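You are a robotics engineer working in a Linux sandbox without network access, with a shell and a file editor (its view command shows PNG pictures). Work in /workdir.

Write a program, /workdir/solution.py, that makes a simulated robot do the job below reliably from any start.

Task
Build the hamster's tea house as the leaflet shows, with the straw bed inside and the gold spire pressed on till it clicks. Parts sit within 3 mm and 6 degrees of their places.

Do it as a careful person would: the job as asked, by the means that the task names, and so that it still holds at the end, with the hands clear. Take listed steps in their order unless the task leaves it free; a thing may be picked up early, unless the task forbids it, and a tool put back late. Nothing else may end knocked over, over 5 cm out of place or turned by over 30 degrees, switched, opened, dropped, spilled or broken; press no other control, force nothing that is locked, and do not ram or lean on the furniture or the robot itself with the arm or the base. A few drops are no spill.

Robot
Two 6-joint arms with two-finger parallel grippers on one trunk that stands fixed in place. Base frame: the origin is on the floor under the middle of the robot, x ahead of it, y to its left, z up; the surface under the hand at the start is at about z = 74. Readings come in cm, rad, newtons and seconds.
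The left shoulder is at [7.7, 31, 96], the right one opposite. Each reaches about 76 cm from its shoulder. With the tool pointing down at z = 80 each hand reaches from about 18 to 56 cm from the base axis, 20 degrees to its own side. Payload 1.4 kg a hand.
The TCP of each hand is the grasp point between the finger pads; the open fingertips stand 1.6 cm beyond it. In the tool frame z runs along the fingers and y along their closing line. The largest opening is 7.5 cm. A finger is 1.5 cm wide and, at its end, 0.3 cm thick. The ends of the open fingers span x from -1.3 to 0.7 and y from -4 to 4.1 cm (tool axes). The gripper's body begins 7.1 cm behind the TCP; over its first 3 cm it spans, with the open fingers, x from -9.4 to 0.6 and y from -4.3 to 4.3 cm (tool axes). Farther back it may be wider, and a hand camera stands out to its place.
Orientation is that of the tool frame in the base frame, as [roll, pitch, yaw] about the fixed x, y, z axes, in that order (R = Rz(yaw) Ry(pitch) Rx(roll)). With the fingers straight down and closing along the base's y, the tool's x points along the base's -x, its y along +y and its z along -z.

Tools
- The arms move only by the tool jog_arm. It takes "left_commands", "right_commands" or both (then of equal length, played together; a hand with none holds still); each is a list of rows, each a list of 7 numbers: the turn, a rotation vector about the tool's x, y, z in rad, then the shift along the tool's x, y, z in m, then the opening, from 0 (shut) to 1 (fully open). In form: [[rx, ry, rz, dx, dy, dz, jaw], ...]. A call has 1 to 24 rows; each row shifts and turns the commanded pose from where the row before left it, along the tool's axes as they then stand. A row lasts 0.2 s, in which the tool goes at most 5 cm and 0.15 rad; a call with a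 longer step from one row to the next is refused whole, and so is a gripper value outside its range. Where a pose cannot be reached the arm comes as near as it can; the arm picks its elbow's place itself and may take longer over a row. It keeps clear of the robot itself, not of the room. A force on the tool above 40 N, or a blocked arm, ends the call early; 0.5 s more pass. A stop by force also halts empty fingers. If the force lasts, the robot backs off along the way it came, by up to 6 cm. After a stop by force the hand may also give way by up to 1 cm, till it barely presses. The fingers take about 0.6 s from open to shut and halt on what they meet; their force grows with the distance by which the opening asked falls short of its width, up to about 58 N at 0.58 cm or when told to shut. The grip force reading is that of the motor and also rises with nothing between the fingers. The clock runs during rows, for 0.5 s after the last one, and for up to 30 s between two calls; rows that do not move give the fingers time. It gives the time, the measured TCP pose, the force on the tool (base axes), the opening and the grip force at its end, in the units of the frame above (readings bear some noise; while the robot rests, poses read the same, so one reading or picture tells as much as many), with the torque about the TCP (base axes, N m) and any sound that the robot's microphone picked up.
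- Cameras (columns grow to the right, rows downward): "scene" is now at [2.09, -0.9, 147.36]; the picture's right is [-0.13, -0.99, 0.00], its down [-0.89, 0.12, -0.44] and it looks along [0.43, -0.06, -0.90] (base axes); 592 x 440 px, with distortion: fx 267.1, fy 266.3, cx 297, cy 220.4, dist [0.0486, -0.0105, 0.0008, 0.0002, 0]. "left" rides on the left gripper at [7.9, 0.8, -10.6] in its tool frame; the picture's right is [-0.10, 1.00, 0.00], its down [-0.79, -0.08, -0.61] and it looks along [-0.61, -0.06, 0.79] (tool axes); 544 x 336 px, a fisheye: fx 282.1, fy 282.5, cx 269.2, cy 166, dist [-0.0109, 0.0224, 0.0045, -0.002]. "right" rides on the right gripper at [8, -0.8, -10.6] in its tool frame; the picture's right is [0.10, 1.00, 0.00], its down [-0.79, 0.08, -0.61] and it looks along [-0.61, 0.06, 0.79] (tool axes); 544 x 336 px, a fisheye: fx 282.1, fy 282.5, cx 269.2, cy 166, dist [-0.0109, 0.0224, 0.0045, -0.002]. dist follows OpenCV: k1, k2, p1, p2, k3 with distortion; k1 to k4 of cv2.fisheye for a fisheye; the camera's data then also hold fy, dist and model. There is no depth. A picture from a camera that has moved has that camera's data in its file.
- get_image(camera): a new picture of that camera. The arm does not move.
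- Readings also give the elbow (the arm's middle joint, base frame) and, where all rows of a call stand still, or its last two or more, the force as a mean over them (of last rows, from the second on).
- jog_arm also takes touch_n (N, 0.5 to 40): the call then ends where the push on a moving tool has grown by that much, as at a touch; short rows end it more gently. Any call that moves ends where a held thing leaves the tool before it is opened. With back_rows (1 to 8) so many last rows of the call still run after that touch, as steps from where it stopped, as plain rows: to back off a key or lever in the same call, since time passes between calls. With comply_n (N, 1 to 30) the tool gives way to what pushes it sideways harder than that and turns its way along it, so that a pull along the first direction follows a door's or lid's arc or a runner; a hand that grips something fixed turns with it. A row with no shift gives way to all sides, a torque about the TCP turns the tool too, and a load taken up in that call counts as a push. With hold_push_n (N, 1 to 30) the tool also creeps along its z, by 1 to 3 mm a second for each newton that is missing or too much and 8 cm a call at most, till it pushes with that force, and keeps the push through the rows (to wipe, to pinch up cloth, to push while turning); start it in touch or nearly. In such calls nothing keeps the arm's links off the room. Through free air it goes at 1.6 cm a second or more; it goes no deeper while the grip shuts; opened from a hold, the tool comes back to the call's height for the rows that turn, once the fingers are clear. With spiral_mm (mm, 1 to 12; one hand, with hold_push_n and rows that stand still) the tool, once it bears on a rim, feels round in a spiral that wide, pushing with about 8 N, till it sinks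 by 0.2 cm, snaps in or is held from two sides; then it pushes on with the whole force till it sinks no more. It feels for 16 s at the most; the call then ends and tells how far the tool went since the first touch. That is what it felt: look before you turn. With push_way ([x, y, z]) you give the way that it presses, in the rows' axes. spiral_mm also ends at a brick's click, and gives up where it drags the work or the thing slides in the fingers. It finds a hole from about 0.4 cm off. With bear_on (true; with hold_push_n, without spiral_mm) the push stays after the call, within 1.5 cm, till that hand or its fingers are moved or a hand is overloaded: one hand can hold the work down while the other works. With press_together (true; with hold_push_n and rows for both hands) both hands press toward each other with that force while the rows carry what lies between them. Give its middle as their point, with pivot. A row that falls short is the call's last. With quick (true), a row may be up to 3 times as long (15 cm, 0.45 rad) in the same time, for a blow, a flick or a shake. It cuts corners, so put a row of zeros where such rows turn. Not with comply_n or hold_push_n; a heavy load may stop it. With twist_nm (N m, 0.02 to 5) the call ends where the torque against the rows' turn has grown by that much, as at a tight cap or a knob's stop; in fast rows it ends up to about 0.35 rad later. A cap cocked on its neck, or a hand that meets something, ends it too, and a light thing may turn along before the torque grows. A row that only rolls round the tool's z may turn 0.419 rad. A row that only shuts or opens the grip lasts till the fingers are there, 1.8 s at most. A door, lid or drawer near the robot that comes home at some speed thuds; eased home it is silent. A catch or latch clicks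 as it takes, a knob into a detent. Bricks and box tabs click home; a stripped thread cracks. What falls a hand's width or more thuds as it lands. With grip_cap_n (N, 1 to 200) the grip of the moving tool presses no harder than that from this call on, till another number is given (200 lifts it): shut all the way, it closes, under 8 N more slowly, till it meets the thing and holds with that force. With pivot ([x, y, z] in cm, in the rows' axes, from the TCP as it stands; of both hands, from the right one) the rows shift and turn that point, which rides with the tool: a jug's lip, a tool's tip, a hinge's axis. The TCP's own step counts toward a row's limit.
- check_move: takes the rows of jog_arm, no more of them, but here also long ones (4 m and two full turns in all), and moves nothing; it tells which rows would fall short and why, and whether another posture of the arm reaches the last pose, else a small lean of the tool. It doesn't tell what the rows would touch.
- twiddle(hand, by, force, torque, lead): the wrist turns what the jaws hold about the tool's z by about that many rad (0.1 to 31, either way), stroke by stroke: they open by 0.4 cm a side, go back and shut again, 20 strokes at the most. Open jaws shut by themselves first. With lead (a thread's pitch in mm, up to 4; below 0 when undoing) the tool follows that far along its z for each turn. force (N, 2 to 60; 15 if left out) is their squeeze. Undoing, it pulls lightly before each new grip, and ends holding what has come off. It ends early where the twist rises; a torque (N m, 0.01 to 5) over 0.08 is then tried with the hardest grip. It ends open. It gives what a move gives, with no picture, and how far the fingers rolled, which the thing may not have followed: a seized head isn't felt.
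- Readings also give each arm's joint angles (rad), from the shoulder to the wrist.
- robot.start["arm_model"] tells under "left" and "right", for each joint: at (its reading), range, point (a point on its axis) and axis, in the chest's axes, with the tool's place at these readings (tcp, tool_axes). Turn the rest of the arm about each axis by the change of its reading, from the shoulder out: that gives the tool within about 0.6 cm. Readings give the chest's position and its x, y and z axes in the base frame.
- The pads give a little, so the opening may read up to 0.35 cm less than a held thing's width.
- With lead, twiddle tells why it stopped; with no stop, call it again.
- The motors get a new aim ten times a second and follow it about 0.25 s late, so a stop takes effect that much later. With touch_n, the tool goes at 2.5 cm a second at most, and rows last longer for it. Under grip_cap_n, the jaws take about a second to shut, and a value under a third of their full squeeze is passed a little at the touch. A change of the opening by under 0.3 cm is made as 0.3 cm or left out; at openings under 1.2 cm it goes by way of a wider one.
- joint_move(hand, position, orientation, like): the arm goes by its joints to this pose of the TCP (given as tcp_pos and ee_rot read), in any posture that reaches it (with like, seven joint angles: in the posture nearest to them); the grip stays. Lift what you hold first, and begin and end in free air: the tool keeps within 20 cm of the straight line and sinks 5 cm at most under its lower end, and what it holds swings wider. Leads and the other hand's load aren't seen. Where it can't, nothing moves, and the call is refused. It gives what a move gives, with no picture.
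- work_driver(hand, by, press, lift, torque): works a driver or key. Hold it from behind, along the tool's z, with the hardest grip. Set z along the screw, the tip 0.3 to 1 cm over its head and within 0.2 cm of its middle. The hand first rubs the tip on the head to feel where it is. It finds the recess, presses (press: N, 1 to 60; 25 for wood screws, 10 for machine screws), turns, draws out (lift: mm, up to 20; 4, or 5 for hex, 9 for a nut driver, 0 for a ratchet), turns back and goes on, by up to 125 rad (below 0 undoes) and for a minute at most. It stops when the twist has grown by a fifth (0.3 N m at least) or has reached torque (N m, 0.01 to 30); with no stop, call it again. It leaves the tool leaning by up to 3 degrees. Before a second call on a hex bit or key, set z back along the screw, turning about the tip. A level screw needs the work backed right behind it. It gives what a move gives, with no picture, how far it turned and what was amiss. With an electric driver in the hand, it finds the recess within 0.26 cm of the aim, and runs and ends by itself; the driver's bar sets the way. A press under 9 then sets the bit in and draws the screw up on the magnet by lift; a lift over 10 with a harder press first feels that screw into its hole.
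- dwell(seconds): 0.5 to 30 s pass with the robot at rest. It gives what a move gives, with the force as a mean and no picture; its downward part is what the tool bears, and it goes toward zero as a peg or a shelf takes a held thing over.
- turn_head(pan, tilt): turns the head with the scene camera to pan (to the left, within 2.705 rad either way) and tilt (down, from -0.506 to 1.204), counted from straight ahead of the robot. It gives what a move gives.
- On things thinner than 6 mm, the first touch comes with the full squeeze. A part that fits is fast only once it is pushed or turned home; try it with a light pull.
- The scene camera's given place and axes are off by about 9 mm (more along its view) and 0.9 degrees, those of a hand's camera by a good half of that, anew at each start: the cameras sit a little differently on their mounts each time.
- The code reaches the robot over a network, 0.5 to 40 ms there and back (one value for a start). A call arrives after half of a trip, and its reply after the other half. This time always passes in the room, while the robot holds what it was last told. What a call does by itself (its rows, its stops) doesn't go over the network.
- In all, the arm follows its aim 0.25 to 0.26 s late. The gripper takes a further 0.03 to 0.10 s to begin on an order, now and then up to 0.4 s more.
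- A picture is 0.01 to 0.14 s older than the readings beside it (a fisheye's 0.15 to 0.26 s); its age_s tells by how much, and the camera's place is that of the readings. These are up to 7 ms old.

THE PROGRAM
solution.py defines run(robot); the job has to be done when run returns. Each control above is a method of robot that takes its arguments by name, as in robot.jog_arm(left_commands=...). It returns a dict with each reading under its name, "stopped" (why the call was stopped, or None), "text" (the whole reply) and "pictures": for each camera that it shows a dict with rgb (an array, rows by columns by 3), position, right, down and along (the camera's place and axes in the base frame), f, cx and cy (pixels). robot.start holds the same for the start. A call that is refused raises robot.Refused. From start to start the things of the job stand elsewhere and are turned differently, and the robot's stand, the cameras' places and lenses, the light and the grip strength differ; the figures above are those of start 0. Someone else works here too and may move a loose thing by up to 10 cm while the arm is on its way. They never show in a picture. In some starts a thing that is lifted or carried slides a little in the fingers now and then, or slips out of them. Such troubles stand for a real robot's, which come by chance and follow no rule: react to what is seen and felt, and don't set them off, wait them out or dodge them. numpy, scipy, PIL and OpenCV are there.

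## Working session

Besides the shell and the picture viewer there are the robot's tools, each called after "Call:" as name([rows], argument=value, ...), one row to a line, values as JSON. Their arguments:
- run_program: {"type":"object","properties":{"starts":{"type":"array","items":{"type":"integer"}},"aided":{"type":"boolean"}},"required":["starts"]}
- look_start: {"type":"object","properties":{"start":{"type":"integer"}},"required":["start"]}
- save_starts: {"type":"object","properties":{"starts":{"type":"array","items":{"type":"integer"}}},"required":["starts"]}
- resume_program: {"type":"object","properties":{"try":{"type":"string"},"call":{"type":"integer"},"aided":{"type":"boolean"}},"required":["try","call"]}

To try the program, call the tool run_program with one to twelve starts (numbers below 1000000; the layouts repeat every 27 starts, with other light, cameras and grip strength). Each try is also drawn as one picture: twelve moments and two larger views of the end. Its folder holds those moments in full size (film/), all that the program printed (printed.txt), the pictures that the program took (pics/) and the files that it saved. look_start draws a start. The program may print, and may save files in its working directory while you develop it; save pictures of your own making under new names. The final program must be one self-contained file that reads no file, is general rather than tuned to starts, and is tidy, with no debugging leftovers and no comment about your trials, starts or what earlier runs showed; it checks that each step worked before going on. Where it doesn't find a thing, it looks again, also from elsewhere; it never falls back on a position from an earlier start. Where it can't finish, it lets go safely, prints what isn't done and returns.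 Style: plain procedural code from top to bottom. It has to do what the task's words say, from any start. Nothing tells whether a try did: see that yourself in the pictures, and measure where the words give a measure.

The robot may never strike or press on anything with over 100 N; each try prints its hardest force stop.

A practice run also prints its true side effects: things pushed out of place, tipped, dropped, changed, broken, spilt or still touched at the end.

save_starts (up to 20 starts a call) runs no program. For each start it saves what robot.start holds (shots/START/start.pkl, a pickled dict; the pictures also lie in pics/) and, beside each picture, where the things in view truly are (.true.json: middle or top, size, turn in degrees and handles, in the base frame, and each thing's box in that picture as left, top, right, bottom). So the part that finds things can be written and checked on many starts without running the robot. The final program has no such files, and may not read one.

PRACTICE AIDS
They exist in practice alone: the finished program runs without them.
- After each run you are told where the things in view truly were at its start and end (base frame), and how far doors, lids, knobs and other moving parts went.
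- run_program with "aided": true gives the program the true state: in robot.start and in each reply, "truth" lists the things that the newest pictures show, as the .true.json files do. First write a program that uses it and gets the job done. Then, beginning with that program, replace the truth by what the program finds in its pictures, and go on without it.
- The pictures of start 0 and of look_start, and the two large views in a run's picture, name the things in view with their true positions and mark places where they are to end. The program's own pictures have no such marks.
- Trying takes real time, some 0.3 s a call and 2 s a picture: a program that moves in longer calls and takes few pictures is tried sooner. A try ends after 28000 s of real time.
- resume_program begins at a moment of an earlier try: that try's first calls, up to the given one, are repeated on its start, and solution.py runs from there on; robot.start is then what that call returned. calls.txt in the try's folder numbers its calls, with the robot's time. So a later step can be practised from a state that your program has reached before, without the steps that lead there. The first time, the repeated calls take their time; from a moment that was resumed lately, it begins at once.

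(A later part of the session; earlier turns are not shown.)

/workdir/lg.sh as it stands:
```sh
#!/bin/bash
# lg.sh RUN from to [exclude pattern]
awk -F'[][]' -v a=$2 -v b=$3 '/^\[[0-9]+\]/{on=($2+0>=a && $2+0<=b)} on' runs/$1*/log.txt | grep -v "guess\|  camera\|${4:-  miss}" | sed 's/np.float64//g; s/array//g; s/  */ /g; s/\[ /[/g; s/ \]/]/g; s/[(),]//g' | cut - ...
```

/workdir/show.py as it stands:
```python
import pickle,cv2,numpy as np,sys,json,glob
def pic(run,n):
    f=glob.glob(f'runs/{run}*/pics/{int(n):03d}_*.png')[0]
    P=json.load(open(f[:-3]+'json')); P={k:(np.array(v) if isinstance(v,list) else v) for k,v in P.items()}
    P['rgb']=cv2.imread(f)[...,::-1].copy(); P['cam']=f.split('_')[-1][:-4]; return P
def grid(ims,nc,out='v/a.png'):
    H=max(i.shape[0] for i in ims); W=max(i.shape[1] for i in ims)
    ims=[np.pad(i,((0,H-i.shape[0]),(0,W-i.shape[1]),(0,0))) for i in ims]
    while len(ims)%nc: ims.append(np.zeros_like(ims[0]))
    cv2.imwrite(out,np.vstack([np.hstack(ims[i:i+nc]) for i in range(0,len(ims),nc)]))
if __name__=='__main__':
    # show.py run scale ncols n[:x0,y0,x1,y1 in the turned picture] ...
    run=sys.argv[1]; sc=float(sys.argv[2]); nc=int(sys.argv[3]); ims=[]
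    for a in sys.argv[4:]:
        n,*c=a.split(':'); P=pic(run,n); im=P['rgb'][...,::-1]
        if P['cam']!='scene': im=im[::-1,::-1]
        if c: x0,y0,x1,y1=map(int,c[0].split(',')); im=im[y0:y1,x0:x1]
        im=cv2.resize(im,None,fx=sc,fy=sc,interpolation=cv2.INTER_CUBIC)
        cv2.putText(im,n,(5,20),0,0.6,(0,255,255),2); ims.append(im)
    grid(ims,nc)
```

```bash
cd /workdir; ./lg.sh 032_start110 488 850 'miss \|widen\|follow' 200
```

```text
[488] look ['left' 0.87 [0.  0.  0.01 0.06 0.01 -0.08] 'right' 0.69 [-0.02 0.01 -0.03 -0.  -0.05 0.]]
[488] part wall 0.61 [0.02 -0. -0.01 -0.01 0.01 0.04] t [-2.73 -0.05 9.68] r [0.3 -0. -0.2]
[488] line up True 1 [0.03 0.05 0.12 -0.3 0.02 0.17]
[488] line up False 0 [0.14 -0.01 -0.83 -0.56 -0.51 0.17]
[496] look ['left' 0.89 [0.02 0.02 -0.  0.01 -0.06 0.07] 'right' 0.69 [-0.01 0.01 -0.  -0.01 -0.01 0.]]
[496] part wall 0.74 [0.02 -0. 0.06 -0.05 0.53 0.07] t [-2.47 -0.03 8.82] r [0.6 -1. -0.2]
[496] line up False 1 [-0.12 -0.02 0.03 -0.84 0.5 0.15]
[506] look ['left' 0.85 [0.03 0.04 -0.02 -0.01 0.03 0.06] 'right' 0.7 [-0.01 0.01 -0.01 -0.  -0.01 -0.]]
[506] part wall 0.75 [0. -0. -0.01 -0. -0.02 0.02] t [-2.57 -0.06 8.82] r [0.4 -0.9 -0.2]
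[506] line up False 2 [-0.02 0.01 0.03 -0.69 0.33 0.18]
[506] lower 5.62 [-0.13 0.06 -5.62 -0.43 0.86 0.18] F [-0.9 2.1 -1.5]
[507] lower 5.32 [-0.09 0.07 -5.32 -0.53 0.55 0.27] F [-4.5 1.5 -1.4]
[508] lower 5.30 [-0.11 -0.01 -5.3 -0.53 0.5 0.17] F [-2.0 0.4 -0.9]
[509] lower 5.19 [-0.12 -0.06 -5.19 -0.64 0.39 0.17] F [1.9 -1.2 1.1]
[510] lower 5.14 [-0.04 -0.03 -5.14 -0.47 0.19 0.2] F [0.7 0.2 -0.1]
[511] lower 5.13 [-0.05 -0.02 -5.13 -0.47 0.19 0.2] F [-0.2 0.3 0.1]
[512] lower 5.06 [0.03 -0.01 -5.06 -0.47 0.14 0.22] F [-1.8 0.9 -0.5]
[513] lower 4.99 [0.11 -0.09 -4.99 -0.63 -0.07 0.26] F [3.3 -1.3 1.1]
[514] lower 4.64 [0.05 -0.1 -4.64 -0.63 -0.07 0.03] F [2.5 -1.2 -0.1]
[515] lower 4.52 [0.03 -0.04 -4.52 -0.51 -0.07 0.03] F [-4.2 2.1 0.5]
[516] lower 4.48 [0.03 -0.06 -4.48 -0.57 -0.12 -0.06] F [-1.6 0.9 1.3]
[517] lower 3.59 [0.25 -0.12 -3.59 -1.05 -0.97 0.02] F [-5.6 1.9 -0.1]
[518] lower 2.67 [0.02 0.02 -2.67 -1.04 -1.13 0.04] F [-2.4 1.6 1.5]
[519] lower 1.51 [0.02 -0.02 -1.51 -0.64 0.24 0.] F [9.5 -3.2 -0.1]
[520] lower 0.93 [-0.11 0.12 -0.93 -0.64 0.29 0.04] F [-4.1 1.3 1.2]
[521] lower 0.55 [0.01 0.09 -0.55 -0.8 -0.08 0.14] F [-2.9 1.3 1.1]
[522] lower 0.20 [0.02 0.03 -0.2 -1.02 -0.29 0.12] F [-3.8 0.6 0.2]
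[523] lower -0.37 [0.06 0.05 0.37 -1.18 -0.61 0.15] F [-2.1 1.3 1.1]
[526] look ['left' 0.68 [-0.02 -0.01 -0.04 0.2  -0.02 0.31] 'right' 0.63 [0.01 -0.  -0.01 0.  -0.02 0.01]]
[526] part wall 0.88 [-0.01 -0. -0.01 -0.03 -0.24 -0.02] t [-2.76 -0.09 2.84] r [1. 0.5 0.2]
[526] lowered -0.36 [0.06 0.09 0.36 -1.02 -0.46 -0.25]
[532] look ['left' 0.86 [-0.04 -0.09 0.01 0.13 0.03 0.01] 'right' 0.68 [0.  0.02 -0.01 -0.01 -0.02 0.]]
[532] part wall 0.83 [-0.01 0.01 -0.02 0.05 -0.01 0.03] t [-2.71 0.01 1.18] r [0. -0. 0.]
[532] stuck at 2.00 0.61 1.93
[532] stuck at 1.60 0.70 1.55
[532] stuck at 1.20 0.71 1.12
[532] stuck at 0.80 0.74 0.77
[532] stuck at 0.40 0.82 0.38
[532] placed 0.83 [0.01 -0.01 0.02 -0.05 0.01 -0.03]
[532] ===== step 8 wall robot t 689.00 real 1322.76 cpu 79.48
[532] plan left 15.37 open 2.56 lean 7.50 t [5.2 29.95 6.55] r [-123.4 -123.4 -8.1] to t [-8.2 22.5 0.] r [0. 0. 0.] 1.0 0.0
[537] look ['left' 0.87 [-0.01 -0.13 -0.08 -0.77 -0.09 -0.29]]
[537] part wall 0.80 [0.01 -0.01 -0. -0.12 0.13 -0.09] t [5.21 29.99 -0.] r [-0.1 0.1 -0.1]
[540] look ['left' 0.89 [0.  0.03 -0.  -0.02 -0.04 0.06]]
[540] part wall 0.89 [0.01 -0. -0. 0.08 -0.23 0.1] t [5.22 29.98 -0.01] r [-0. -0.1 0.]
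[545] gap 0.30 force 32.70
[548] watch t [-23.49 5.42 16.01] r [-53.1 128.2 21.]
[553] look ['left' 0.88 [-0.02 0.08 0.01 0.17 -0.03 0.15] 'right' 0.69 [0.19 0.08 0.04 -0.17 0.  0.27]]
[553] part wall 0.60 [-0.05 -0.03 0.04 -0.19 -0.21 0.29] t [-8.26 22.58 2.92] r [-0.4 -0.2 -0.7]
[553] line up False 0 [0.32 -0.14 -1.47 0.19 -0.62 0.69]
[561] look ['left' 0.84 [-0.03 -0.05 -0.  0.  0.07 -0.03] 'right' 0.67 [0.04 -0.01 0.02 0.01 0.05 0.01]]
[561] part wall 0.67 [0. -0. -0.02 -0. -0.07 0.04] t [-7.94 22.41 1.43] r [-0. -0.4 -0.1]
[561] line up False 1 [-0. 0.04 0.03 -0.13 -0.36 0.12]
[561] lower 1.43 [-0.26 0.09 -1.43 0.03 0.41 0.12] F [1.5 -0.1 0.3]
[562] lower 1.16 [-0.07 0.06 -1.16 -0.08 -0.09 0.11] F [-0.9 -0.4 -0.6]
[563] lower 1.10 [-0.02 -0.06 -1.1 -0.19 -0.2 0.04] F [-1.3 -0.1 -1.1]
[564] lower 1.10 [-0.04 -0.06 -1.1 -0.19 -0.2 0.04] F [-2.1 -0.9 0.0]
[565] lower 1.09 [-0.05 -0.04 -1.09 -0.19 -0.2 0.04] F [-0.4 0.1 1.0]
[566] lower 1.10 [-0.04 -0.06 -1.1 -0.19 -0.2 0.04] F [-0.4 -0.3 -0.4]
[567] lower 1.10 [-0.05 -0.06 -1.1 -0.19 -0.2 0.04] F [2.4 -1.9 1.7]
[568] lower 1.02 [-0.01 -0.01 -1.02 -0.07 -0.31 0.03] F [-1.8 -0.3 3.0]
[569] lower 1.07 [-0.04 -0.02 -1.07 -0.19 -0.2 0.04] F [-2.0 -0.5 2.1]
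[570] lower 1.09 [-0.02 0.07 -1.09 -0.19 -0.2 0.1] F [-0.6 -0.5 1.1]
[571] lower 1.10 [-0.02 0.11 -1.1 -0.18 -0.31 0.2] F [-2.1 -0.1 1.5]
[572] lower 1.10 [-0.04 0.1 -1.1 -0.24 -0.31 0.2] F [0.3 0.0 1.3]
[573] lower 1.06 [-0.06 0.03 -1.06 -0.3 -0.31 0.08] F [-2.4 -0.8 2.8]
[574] lower 1.05 [-0.02 0.05 -1.05 -0.24 -0.43 0.18] F [-2.7 0.2 3.4]
[575] lower 1.05 [0.03 0.05 -1.05 -0.24 -0.48 0.18] F [-4.8 1.5 2.4]
[576] lower 1.05 [-0.05 -0. -1.05 -0.35 -0.37 0.08] F [-3.7 1.1 3.1]
[577] lower 1.04 [-0.02 0.02 -1.04 -0.35 -0.37 0.19] F [-4.7 1.1 4.0]
[581] look ['left' 0.83 [0.05 -0.  -0.02 0.06 -0.09 -0.05] 'right' 0.69 [0.01 -0.01 0.02 0.  0.04 0.]]
[581] part wall 0.69 [0. 0. -0.01 0.02 -0.11 0.05] t [-8.1 22.47 1.11] r [0.2 0.3 -0.2]
[581] lowered 1.11 [-0.1 0.03 -1.11 -0.19 -0.3 0.17]
[586] look ['left' 0.86 [-0.02 -0.03 0.02 -0.04 -0.01 0.01] 'right' 0.69 [0.01 -0.  0.01 0.  0.03 -0.]]
[586] part wall 0.64 [0. -0.01 -0.02 0.07 -0.01 0.05] t [-8.08 22.47 2.11] r [0.1 0.2 -0.2]
[586] line up False 0 [0.14 -0.02 -0.55 -0.31 -0.98 0.23]
[590] look ['left' 0.86 [-0.03 0.01 -0.  0.04 0.04 0.04] 'right' 0.69 [0.  -0.  0.01 0.  0.02 0.]]
[590] part wall 0.58 [0. 0. 0.01 0.02 -0.02 0.01] t [-7.85 22.42 1.72] r [-0.2 -1.2 -0.2]
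[590] line up False 1 [-0.09 0.03 -0.16 0.03 0.43 0.22]
[590] lower 1.72 [-0.35 0.08 -1.72 0.19 1.2 0.22] F [1.1 -0.1 0.8]
[591] lower 1.51 [-0.22 0.04 -1.51 0.09 0.93 0.19] F [0.8 1.1 -0.3]
[592] lower 1.23 [-0.07 0.09 -1.23 -0.01 0.42 0.29] F [0.0 -0.5 -0.1]
[593] lower 1.22 [-0.07 0.07 -1.22 -0.13 0.42 0.29] F [1.2 -0.4 0.5]
[594] lower 1.11 [-0.01 -0.03 -1.11 -0.07 0.24 0.15] F [-0.2 -0.5 0.0]
[595] lower 0.80 [0.11 -0.09 -0.8 -0.17 -0.15 0.16] F [0.2 0.8 -0.7]
[596] lower 0.38 [0.06 -0.03 -0.38 -0.17 -0.26 0.2] F [-2.2 -0.2 1.7]
[597] lower 0.12 [-0. -0.02 -0.12 -0.17 -0.26 0.2] F [-2.3 0.3 2.0]
[598] lower -0.04 [0.02 -0.02 0.04 -0.22 -0.37 0.13] F [-1.2 0.5 3.0]
[601] look ['left' 0.86 [0.03 0.  0.01 0.01 -0.02 0.] 'right' 0.69 [0.01 -0.  0.01 -0.  0.03 -0.]]
[601] part wall 0.72 [0.01 -0. -0.01 -0.01 -0.05 -0.02] t [-8.21 22.49 0.03] r [0.2 0.3 -0.2]
[601] lowered 0.03 [0.01 0.01 -0.03 -0.18 -0.34 0.16]
[607] look ['left' 0.85 [-0.02 -0.03 0.01 0.01 -0.03 0.01] 'right' 0.68 [0.  0.  0.  -0.01 0.01 0.]]
[607] part wall 0.78 [0.01 0.02 -0.03 -0.23 0.2 0.07] t [-8.19 22.52 -0.03] r [-0.2 0.2 0.1]
[607] placed 0.78 [-0.01 -0.02 0.03 0.23 -0.2 -0.07]
[607] plan left 9.50 open 2.56 lean 45.23 t [-8.17 22.79 6.42] r [100.8 -100.5 41.8] to t [5.7 0. 5.7] r [0. 0. 0.] 2.7 4.5
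[613] look ['left' 0.92 [0.13 0.2  0.04 -0.84 -0.97 0.19]]
[613] part wall 0.78 [-0.01 0.03 0. -0.1 0.08 -0.17] t [-8.2 22.55 -0.03] r [-0.3 0.3 -0.1]
[616] look ['left' 0.94 [-0.  -0.02 -0.02 -0.01 -0.02 0.04]]
[616] part wall 0.87 [-0. 0.03 0. 0.02 -0.03 0.05] t [-8.2 22.58 -0.02] r [-0.3 0.2 -0.1]
[623] gap 0.30 force 35.70
[626] watch t [-6.92 -8.49 23.73] r [-38.2 142.6 11.4]
[631] look ['left' 0.73 [-0.05 0.04 -0.14 0.34 0.22 0.08] 'right' 0.69 [0.03 0.1  0.05 0.04 -0.17 -0.1]]
[631] part wall 0.51 [0.01 0.01 -0.12 -0.01 0.28 0.25] t [5.45 0.05 10.31] r [0.2 -0.1 -0.8]
[631] line up True 0 [0.25 -0.05 -0.51 -0.22 0.08 0.76]
[646] look ['left' 0.74 [0.02 0.03 0.02 -0.04 0.  0.09] 'right' 0.69 [-0.  0.  0.  0.  -0.01 -0.02]]
[646] part wall 0.40 [-0. -0. -0. -0.01 0.2 -0.01] t [5.49 -0. 9.7] r [-0.4 0.1 0.2]
[646] line up True 1 [0.21 0. 0.1 0.37 -0.11 -0.22]
[651] look ['left' 0.72 [-0.  0.01 -0.  -0.01 0.01 0.06] 'right' 0.69 [-0.  -0.  0.  0.  -0.01 -0.]]
[651] part wall 0.41 [0. 0. -0. -0.03 0.09 0.02] t [5.61 -0.01 9.7] r [-0.5 -0.1 0.2]
[651] line up True 2 [0.09 0.01 0.1 0.45 0.14 -0.19]
[651] line up False 0 [0.2 -0.01 -0.85 0.37 -0.38 -0.19]
[659] look ['left' 0.74 [0.06 0.09 -0.06 0.08 -0.02 0.15] 'right' 0.7 [0.02 0.02 -0.02 0.01 0.  0.01]]
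[659] part wall 0.71 [-0.12 0.01 0.36 -0.49 0.05 -0.68] t [5.74 -0.15 8.24] r [-0.1 0.2 0.3]
[659] line up False 1 [0.07 0.13 0.61 0.04 -0.74 -0.29]
[664] look ['left' 0.74 [0.01 0.03 -0.01 0.07 -0.  0.03] 'right' 0.71 [0.01 -0.  -0.01 -0.01 0.02 0.]]
[664] part wall 0.71 [-0.29 -0. 0.32 -0.36 -0.36 -0.94] t [5.64 0.01 8.32] r [0.6 0.4 0.8]
[664] line up False 2 [0.17 -0.03 0.53 -0.72 -0.92 -0.84]
[674] look ['left' 0.72 [-0.01 -0.06 0.03 -0.02 -0.02 -0.02] 'right' 0.71 [0.01 0.  0.  0.  -0.  0.01]]
[674] part wall 0.62 [-0.33 -0.01 0.35 -0.48 -0.23 -0.99] t [5.62 -0.1 8.35] r [0.4 0.8 0.5]
[674] line up False 3 [0.19 0.08 0.5 -0.47 -1.33 -0.52]
[687] look ['left' 0.76 [-0.04 -0.05 0.01 -0.04 0.01 -0.06] 'right' 0.7 [0. 0. -0. 0. -0. -0.]]
[687] part wall 0.49 [-0.25 -0.02 0.27 -0.22 0.3 -0.75] t [5.61 -0.1 8.35] r [0.1 -0. 0.2]
[687] line up False 4 [0.2 0.08 0.5 -0.19 -0.49 -0.24]
[699] look ['left' 0.73 [0.01 -0.02 0.01 0.02 -0.03 -0.07] 'right' 0.7 [-0. -0. 0. 0. -0. -0.]]
[699] part wall 0.32 [0.01 -0.01 -0.01 0.03 -0.12 0.01] t [5.87 -0.02 8.96] r [0.2 -1.6 0.3]
[699] line up False 5 [-0.07 0.01 -0.11 -0.29 1.04 -0.35]
[699] lower 3.26 [-0.17 0.02 -3.26 -0.21 1.56 -0.34] F [-0.6 0.7 -0.2]
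[700] lower 3.23 [-0.17 0.02 -3.23 -0.21 1.48 -0.26] F [-0.8 -0.1 0.9]
[701] lower 3.18 [-0.1 0.02 -3.18 -0.28 1.37 -0.31] F [6.4 -0.4 0.8]
[702] lower 3.15 [-0.08 0.01 -3.15 -0.28 1.29 -0.22] F [-0.5 -0.3 0.0]
[703] lower 2.96 [-0.07 -0.02 -2.96 -0.35 1.18 -0.33] F [-8.0 -0.2 -1.9]
[704] lower 2.95 [-0.07 -0.07 -2.95 -0.35 1.11 -0.3] F [-6.3 0.8 -0.4]
[705] lower 2.91 [-0.16 0.01 -2.91 -0.16 1.4 -0.35] F [3.3 -0.5 0.8]
[706] lower 2.51 [0.13 -0.01 -2.51 -0.26 0.75 -0.33] F [5.9 0.5 -0.2]
[707] lower 2.57 [-0.12 0.03 -2.57 -0.11 1.36 -0.31] F [4.7 -0.1 0.7]
[708] lower 2.48 [0.22 -0.07 -2.48 -0.28 0.49 -0.38] F [-4.3 -0.1 -0.7]
[709] lower 2.16 [0.19 0.01 -2.16 -0.12 0.36 -0.37] F [0.4 -0.2 -0.6]
[710] lower 1.77 [0.12 0.06 -1.77 -0.11 0.59 -0.16] F [-4.6 0.8 0.4]
[711] lower 1.57 [-0.03 0.07 -1.57 -0.14 0.9 -0.33] F [-2.4 -0.2 1.9]
[712] lower 0.93 [-0.18 0.14 -0.93 -0.13 1.01 -0.28] F [3.8 -0.1 3.1]
[713] lower 0.91 [-0.41 0.1 -0.91 -0.16 1.47 -0.26] F [-1.3 0.0 2.3]
[714] lower 0.90 [-0.12 0.15 -0.9 0.03 0.88 -0.21] F [-7.4 0.3 2.3]
[715] lower 0.89 [-0.02 0.09 -0.89 -0.11 0.55 -0.24] F [-11.1 0.9 1.2]
[716] lower 0.89 [-0.08 0.12 -0.89 0.01 0.62 -0.26] F [-3.4 0.5 2.7]
[717] lower 0.89 [-0.08 0.15 -0.89 0.01 0.62 -0.27] F [-3.1 1.0 2.9]
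[718] lower 0.89 [-0.15 0.13 -0.89 0.02 0.73 -0.28] F [4.0 0.3 4.8]
[719] lower 0.85 [-0.2 0.1 -0.85 0.02 0.73 -0.27] F [-9.8 0.7 2.7]
[720] lower 0.86 [-0.19 0.11 -0.86 0.02 0.73 -0.28] F [0.2 -0.2 4.8]
[721] lower 0.93 [-0.28 0.45 -0.93 0.93 0.82 -0.05] F [-10.6 0.6 3.5]
[722] lower 1.03 [-0.28 0.46 -1.03 0.88 0.89 -0.02] F [-1.0 -0.1 0.9]
[723] lower 0.97 [-0.26 0.45 -0.97 0.76 0.79 -0.01] F [2.8 -0.7 3.1]
[724] lower 1.02 [-0.2 0.46 -1.02 0.81 0.67 0.] F [-1.0 -0.6 1.7]
[725] lower 0.95 [-0.18 0.42 -0.95 0.69 0.6 0.03] F [-4.2 -0.5 2.8]
[726] lower 1.01 [-0.13 0.42 -1.01 0.8 0.52 -0.] F [-1.6 0.0 2.1]
[727] lower 0.93 [-0.13 0.38 -0.93 0.68 0.49 -0.07] F [1.8 0.4 2.5]
[728] lower 1.01 [-0.07 0.31 -1.01 0.56 0.31 -0.15] F [-2.9 0.1 1.1]
[732] look ['left' 0.71 [0.01 0.02 0.02 -0.03 0.  -0.03] 'right' 0.7 [-0.01 0.02 0.01 -0.  0.  -0.01]]
[732] part wall 0.38 [0.09 -0.01 0.03 -0.13 2.67 0.43] t [5.8 -0.77 6.81] r [-3.4 -0.6 -0.5]
[732] lowered 1.11 [-0.1 0.77 -1.11 3.35 0.55 0.47]
[737] look ['left' 0.75 [-0.  -0.03 -0.01 -0.03 0.03 0.05] 'right' 0.72 [0.  -0.02 0.  -0.01 0.  -0.01]]
[737] part wall 0.35 [0.04 -0.02 -0.06 0.05 -1.94 0.36] t [5.67 -0.47 9.94] r [-1.3 -0.3 -0.6]
[737] line up True 0 [0.03 0.47 -0.14 1.3 0.31 0.6]
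[744] look ['left' 0.74 [0.05 0.13 -0.03 0.03 -0.04 0.12] 'right' 0.72 [-0.  -0.  -0.  0.01 -0.  0.]]
[744] part wall 0.35 [0.01 -0. -0.01 -0. -0.09 0.03] t [5.57 0. 9.67] r [0.3 0.1 0.3]
[744] line up True 1 [0.13 -0. 0.13 -0.3 -0.05 -0.34]
[744] line up False 0 [0.24 -0.02 -0.82 -0.39 -0.57 -0.34]
[749] look ['left' 0.73 [-0.07 -0.08 0.04 0.01 0.04 -0.11] 'right' 0.72 [-0.  -0.  -0.  0.01 -0.  -0.]]
[749] part wall 0.37 [0.02 -0. -0.02 -0.01 -0.66 0.08] t [5.81 0.05 8.97] r [1. -0.4 -0.1]
[749] line up False 1 [-0. -0.07 -0.12 -1.04 -0.09 0.1]
[749] lower 3.27 [-0.11 -0.05 -3.27 -0.95 0.43 0.11] F [-6.5 0.2 -1.1]
[750] lower 3.18 [-0.06 -0. -3.18 -0.73 0.3 0.11] F [-6.0 0.5 -0.1]
[751] lower 2.95 [-0.02 -0.06 -2.95 -0.86 0.03 0.12] F [-2.0 -0.6 -1.1]
[752] lower 2.85 [-0.12 -0.05 -2.85 -0.69 0.03 0.06] F [4.1 -1.0 -0.2]
[753] lower 2.88 [0.01 -0.07 -2.88 -0.47 -0.33 0.09] F [4.4 -1.0 1.3]
[754] lower 2.90 [-0.12 0.03 -2.9 -0.29 -0.06 0.08] F [0.5 0.5 -0.2]
[755] lower 3.41 [-0.35 0.08 -3.41 -0.16 0.55 0.1] F [-7.9 0.2 -1.4]
[756] lower 3.29 [-0.04 -0.08 -3.29 -0.69 -0.17 0.1] F [3.6 -0.7 0.5]
[757] lower 3.26 [-0.26 -0.03 -3.26 -0.57 0.22 0.08] F [-2.4 -0.1 1.6]
[758] lower 2.90 [0. -0.01 -2.9 -0.7 -0.44 0.1] F [-6.7 0.7 0.1]
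[759] lower 2.77 [0.01 -0.05 -2.77 -0.7 -0.52 0.07] F [-5.1 0.2 0.8]
[760] lower 2.04 [0.13 -0.04 -2.04 -0.88 -1.25 0.17] F [-1.1 -0.5 -1.5]
[761] lower 1.96 [-0.01 0.03 -1.96 -0.77 -0.91 0.2] F [-7.9 0.9 1.5]
[762] lower 1.41 [0.09 -0.07 -1.41 -0.88 -1.45 0.09] F [-10.8 1.3 -0.1]
[763] lower 1.05 [0.04 0.08 -1.05 -0.44 -0.88 0.97] F [-8.5 1.0 0.4]
[764] lower 1.00 [-0.35 0.09 -1. -0.36 -0.19 0.91] F [-10.2 -0.4 1.8]
[765] lower 1.02 [-0.19 0.15 -1.02 -0.32 -0.54 1.] F [-5.1 0.7 2.4]
[766] lower 1.21 [-0.05 0.37 -1.21 0.83 1.03 0.54] F [10.2 0.1 2.1]
[767] lower 1.09 [-0.14 0.35 -1.09 0.79 1.3 0.53] F [-4.0 0.7 2.0]
[768] lower 1.08 [-0.14 0.33 -1.08 0.79 1.3 0.53] F [0.3 0.3 3.8]
[769] lower 1.06 [-0.13 0.32 -1.06 0.78 1.23 0.5] F [-2.1 0.1 3.7]
[770] lower 1.06 [-0.13 0.31 -1.06 0.78 1.23 0.5] F [-0.2 1.0 4.8]
[771] lower 1.05 [-0.02 0.29 -1.05 0.66 0.97 0.51] F [-8.6 0.2 2.1]
[772] lower 1.05 [-0.05 0.29 -1.05 0.66 1.04 0.54] F [-8.2 -0.1 3.1]
[773] lower 1.03 [-0.04 0.32 -1.03 0.66 1.04 0.54] F [-9.1 0.3 3.8]
[777] look ['left' 0.74 [0.02 -0.03 0.02 -0.12 -0.01 -0.03] 'right' 0.7 [-0.02 0.03 0.02 -0.02 0.01 -0.01]]
[777] part wall 0.37 [0.07 -0.01 -0.01 -0.33 -0.03 0.19] t [5.79 -0.45 6.97] r [-0.9 -1.2 -1.]
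[777] lowered 1.27 [-0.09 0.45 -1.27 0.86 1.15 1.01]
[782] look ['left' 0.76 [-0.01 0.  -0.02 0.06 0.04 -0.04] 'right' 0.71 [0.02 -0.02 -0.01 -0.  0.02 -0.]]
[782] part wall 0.50 [-1.09 -0.07 0.99 -0.94 -1.1 -2.86] t [5.5 -0.25 8.44] r [0.3 2.1 0.4]
[782] line up True 0 [0.27 0.29 1.36 -0.28 -2.04 -0.4]
[789] look ['left' 0.75 [0.05 0.05 -0.02 0.03 -0.06 0.1] 'right' 0.71 [0.  -0.01 -0.  0.01 0.  0.01]]
[789] part wall 0.25 [0.01 -0. -0.01 0.01 -0.08 0.] t [5.91 0.22 9.67] r [-0.1 0.4 -0.]
[789] line up True 1 [-0.14 -0.18 0.13 0.13 -0.39 0.04]
[793] look ['left' 0.76 [-0.06 -0.09 -0.02 -0.  0.12 -0.1] 'right' 0.71 [0.  -0.  -0.  0.01 0.  0.]]
[793] part wall 0.25 [0. -0. -0.01 0.04 -0.21 0.04] t [5.62 0.11 9.71] r [-0.4 1. -0.1]
[793] line up True 2 [0.15 -0.07 0.09 0.44 -0.99 0.1]
[793] line up False 0 [0.26 -0.08 -0.86 0.36 -1.51 0.1]
[803] look ['left' 0.76 [0.03 0.07 0.01 -0.01 -0.08 0.03] 'right' 0.71 [0.  0.01 -0.01 0.01 0.  0.01]]
[803] part wall 0.28 [0.01 -0. -0.01 -0.02 0.17 0.04] t [5.88 0.02 8.81] r [-0.5 -0.6 0.2]
[803] line up False 1 [-0.01 0. 0.04 0.42 0.1 -0.22]
[803] lower 3.11 [-0.11 0.02 -3.11 0.5 0.62 -0.22] F [2.4 -0.3 0.5]
[804] lower 3.10 [-0.1 0.01 -3.1 0.5 0.62 -0.22] F [-1.7 0.1 0.3]
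[805] lower 3.09 [-0.08 0.05 -3.09 0.49 0.54 -0.14] F [-2.3 0.5 -0.6]
[806] lower 3.05 [-0.07 0.06 -3.05 0.48 0.47 -0.11] F [-7.5 1.0 -0.8]
[807] lower 3.05 [-0.09 0.03 -3.05 0.49 0.54 -0.19] F [-1.3 0.9 -0.2]
[808] lower 2.92 [-0.05 0.02 -2.92 0.47 0.43 -0.18] F [-2.8 1.1 -0.3]
[809] lower 2.79 [-0.03 -0.01 -2.79 0.46 0.28 -0.18] F [-1.3 -0.3 0.2]
[810] lower 2.82 [-0.06 -0.06 -2.82 0.46 0.28 -0.18] F [0.3 -0.6 0.8]
[811] lower 2.82 [-0.05 -0.04 -2.82 0.46 0.28 -0.18] F [-1.6 0.0 -1.3]
[812] lower 2.81 [-0.07 -0.08 -2.81 0.46 0.29 -0.3] F [-0.5 -0.2 0.3]
[813] lower 2.77 [-0.01 0.02 -2.77 0.73 0.14 -0.23] F [0.5 -0.2 0.5]
[814] lower 2.70 [0.02 0.02 -2.7 0.71 -0. -0.17] F [-3.4 0.2 1.3]
[815] lower 1.95 [0.21 0.04 -1.95 0.59 -0.7 -0.22] F [2.1 0.7 -0.6]
[816] lower 1.31 [0.05 -0.02 -1.31 0.28 -0.34 -0.2] F [3.2 0.2 1.7]
[817] lower 1.20 [-0.03 0.03 -1.2 0.3 -0.15 -0.25] F [-2.0 0.8 1.5]
[818] lower 0.95 [-0.06 0.07 -0.95 0.29 -0.23 -0.16] F [-2.7 -0.2 2.4]
[819] lower 0.94 [-0.09 0.09 -0.94 0.3 -0.15 -0.13] F [-3.6 0.0 0.6]
[820] lower 0.56 [-0. 0.07 -0.56 0.26 -0.56 -0.12] F [-7.3 0.8 -0.3]
[821] lower 0.05 [0.12 0.06 -0.05 0.22 -1.08 -0.15] F [-5.1 -0.7 0.8]
[822] lower 0.02 [-0.13 -0.01 -0.02 -0.13 -0.45 -0.2] F [1.8 0.2 0.5]
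[825] look ['left' 0.74 [0.05 0.07 0.01 0.01 -0.02 0.08] 'right' 0.68 [0.  -0.  0.  0.  0.01 -0.]]
[825] part wall 0.22 [-0.01 -0. -0.01 0.04 -0.77 0.05] t [5.99 0.25 5.74] r [0.9 0.3 0.4]
[825] lowered 0.04 [-0.29 -0.25 -0.04 -0.9 -0.27 -0.38]
[831] look ['left' 0.64 [-0.01 -0.07 0.01 0.  0.02 -0.05] 'right' 0.52 [0.03 -0.05 -0.01 0.04 0.01 0.05]]
[831] part wall 0.16 [0.2 -0.17 0. 1.45 2.33 -0.97] t [5.9 -0.17 1.2] r [1.5 2.3 -1.]
[831] stuck at 4.50 0.12 4.50
[831] stuck at 4.10 0.12 4.10
[831] stuck at 3.70 0.13 3.73
[831] stuck at 3.30 0.10 3.31
[831] stuck at 2.90 0.10 2.92
[831] stuck at 2.50 0.07 2.47
[831] stuck at 2.10 0.10 2.12
[831] stuck at 1.70 0.04 1.73
[831] stuck at 1.30 0.01 1.30
[831] stuck at 0.90 0.00 0.90
[831] stuck at 0.50 0.02 0.49
[831] placed 0.16 [-0.2 0.17 -0. -1.45 -2.33 0.97]
[837] look ['left' 0.5 [0.17 0.15 0.1  -0.17 -0.39 -0.31]]
[837] part wall 0.00 [-0. -0. -0. -0. 0.04 0.] t [5.7 -0. 1.2] r [-0. 0. 0.]
[837] stuck at 4.50 0.11 4.50
[837] stuck at 4.10 0.07 4.16
[837] stuck at 3.70 0.04 3.74
[837] stuck at 3.30 0.03 3.38
[837] stuck at 2.90 0.04 2.88
[837] stuck at 2.50 0.04 2.54
[837] stuck at 2.10 0.02 2.12
[837] stuck at 1.70 0.02 1.69
[837] stuck at 1.30 0.00 1.31
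[837] stuck at 0.90 0.00 0.89
[837] stuck at 0.50 0.00 0.50
[837] placed 0.00 [0. 0. 0. 0. -0.04 -0.]
[842] look ['left' 0.55 [-0.15 0.2  -0.2  -0.04 -0.69 -0.01]]
[842] part wall 0.00 [-0. -0. -0. 0. -0. -0.] t [5.7 -0. 1.2] r [0. -0. -0.]
[842] stuck at 4.50 0.38 4.44
[842] stuck at 4.10 0.34 4.32
[842] stuck at 3.70 0.07 3.74
[842] stuck at 3.30 0.07 3.24
[842] stuck at 2.90 0.02 2.94
[842] stuck at 2.50 0.04 2.50
[842] stuck at 2.10 0.00 2.15
[842] stuck at 1.70 0.00 1.63
[842] stuck at 1.30 0.08 1.37
[842] stuck at 0.90 0.17 0.90
[842] stuck at 0.50 0.00 0.50
[842] placed 0.00 [0. 0. 0. -0. 0. 0.]
[842] TROUBLE the wall has not stayed in its place
[842] plan left 10.85 open 2.56 lean 60.00 t [5.7 -1.27 7.57] r [90.7 90.7 -52.4] to t [5.7 0. 3.2] r [0. 0. 0.] 5.2 2
[847] look ['left' 0.54 [-0.35 -0.28 0.04 0.35 -0.02 -0.01]]
[847] part wall 0.24 [0.57 0.04 0.01 -2.28 6.67 0.36] t [5.86 -0.11 1.24] r [-2.3 6.7 0.4]
[847] find wall 0.16 t [14.03 -45.92 -0.89] r [-49.2 26.6 91.3]
[849] find wall 0.14 t [-21.57 -21.26 -1.52] r [-90.7 52.4 90.7]
```

View /workdir/runs/032_start110/film.png

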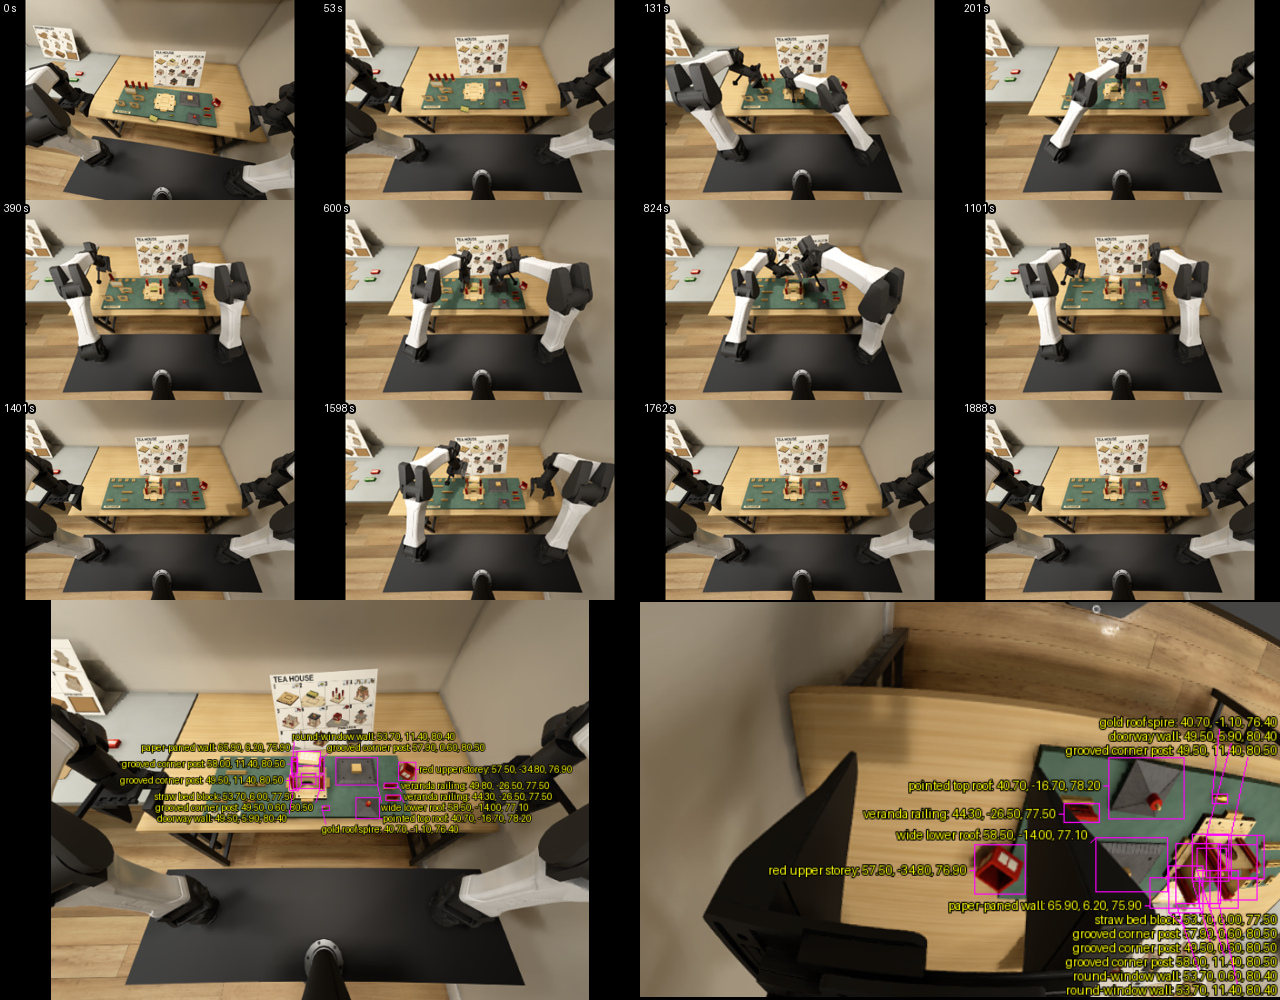

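```bash
cd /workdir; cat ov.py; python3 ov.py 032_start110 0.7 2 631_0 631_1 659_0 659_1 699_0 699_1
```

```text
# ov.py RUN scale ncols name[:x0,y0,x1,y1] ...   (names are prefixes after o_; coordinates in the 2x overlay)
import sys,glob,cv2
from show import grid
run=sys.argv[1]; sc=float(sys.argv[2]); ims=[]
for a in sys.argv[4:]:
    n,*c=a.split(':'); num,*rest=n.split('_')
    d=run if '/' in run else glob.glob(f'runs/{run}*')[0]
    for f in sorted(glob.glob(f"{d}/o_{int(num):04d}_{'_'.join(rest)}*.jpg")):
        im=cv2.imread(f)
        if c: x0,y0,x1,y1=map(int,c[0].split(',')); im=im[y0:y1,x0:x1]
        im=cv2.resize(im,None,fx=sc,fy=sc,interpolation=cv2.INTER_AREA if sc<1 else cv2.INTER_CUBIC)
        cv2.putText(im,f.split('o_')[-1][:-4],(5,20),0,0.6,(0,255,255),2); ims.append(im)
grid(ims,int(sys.argv[3]))
```

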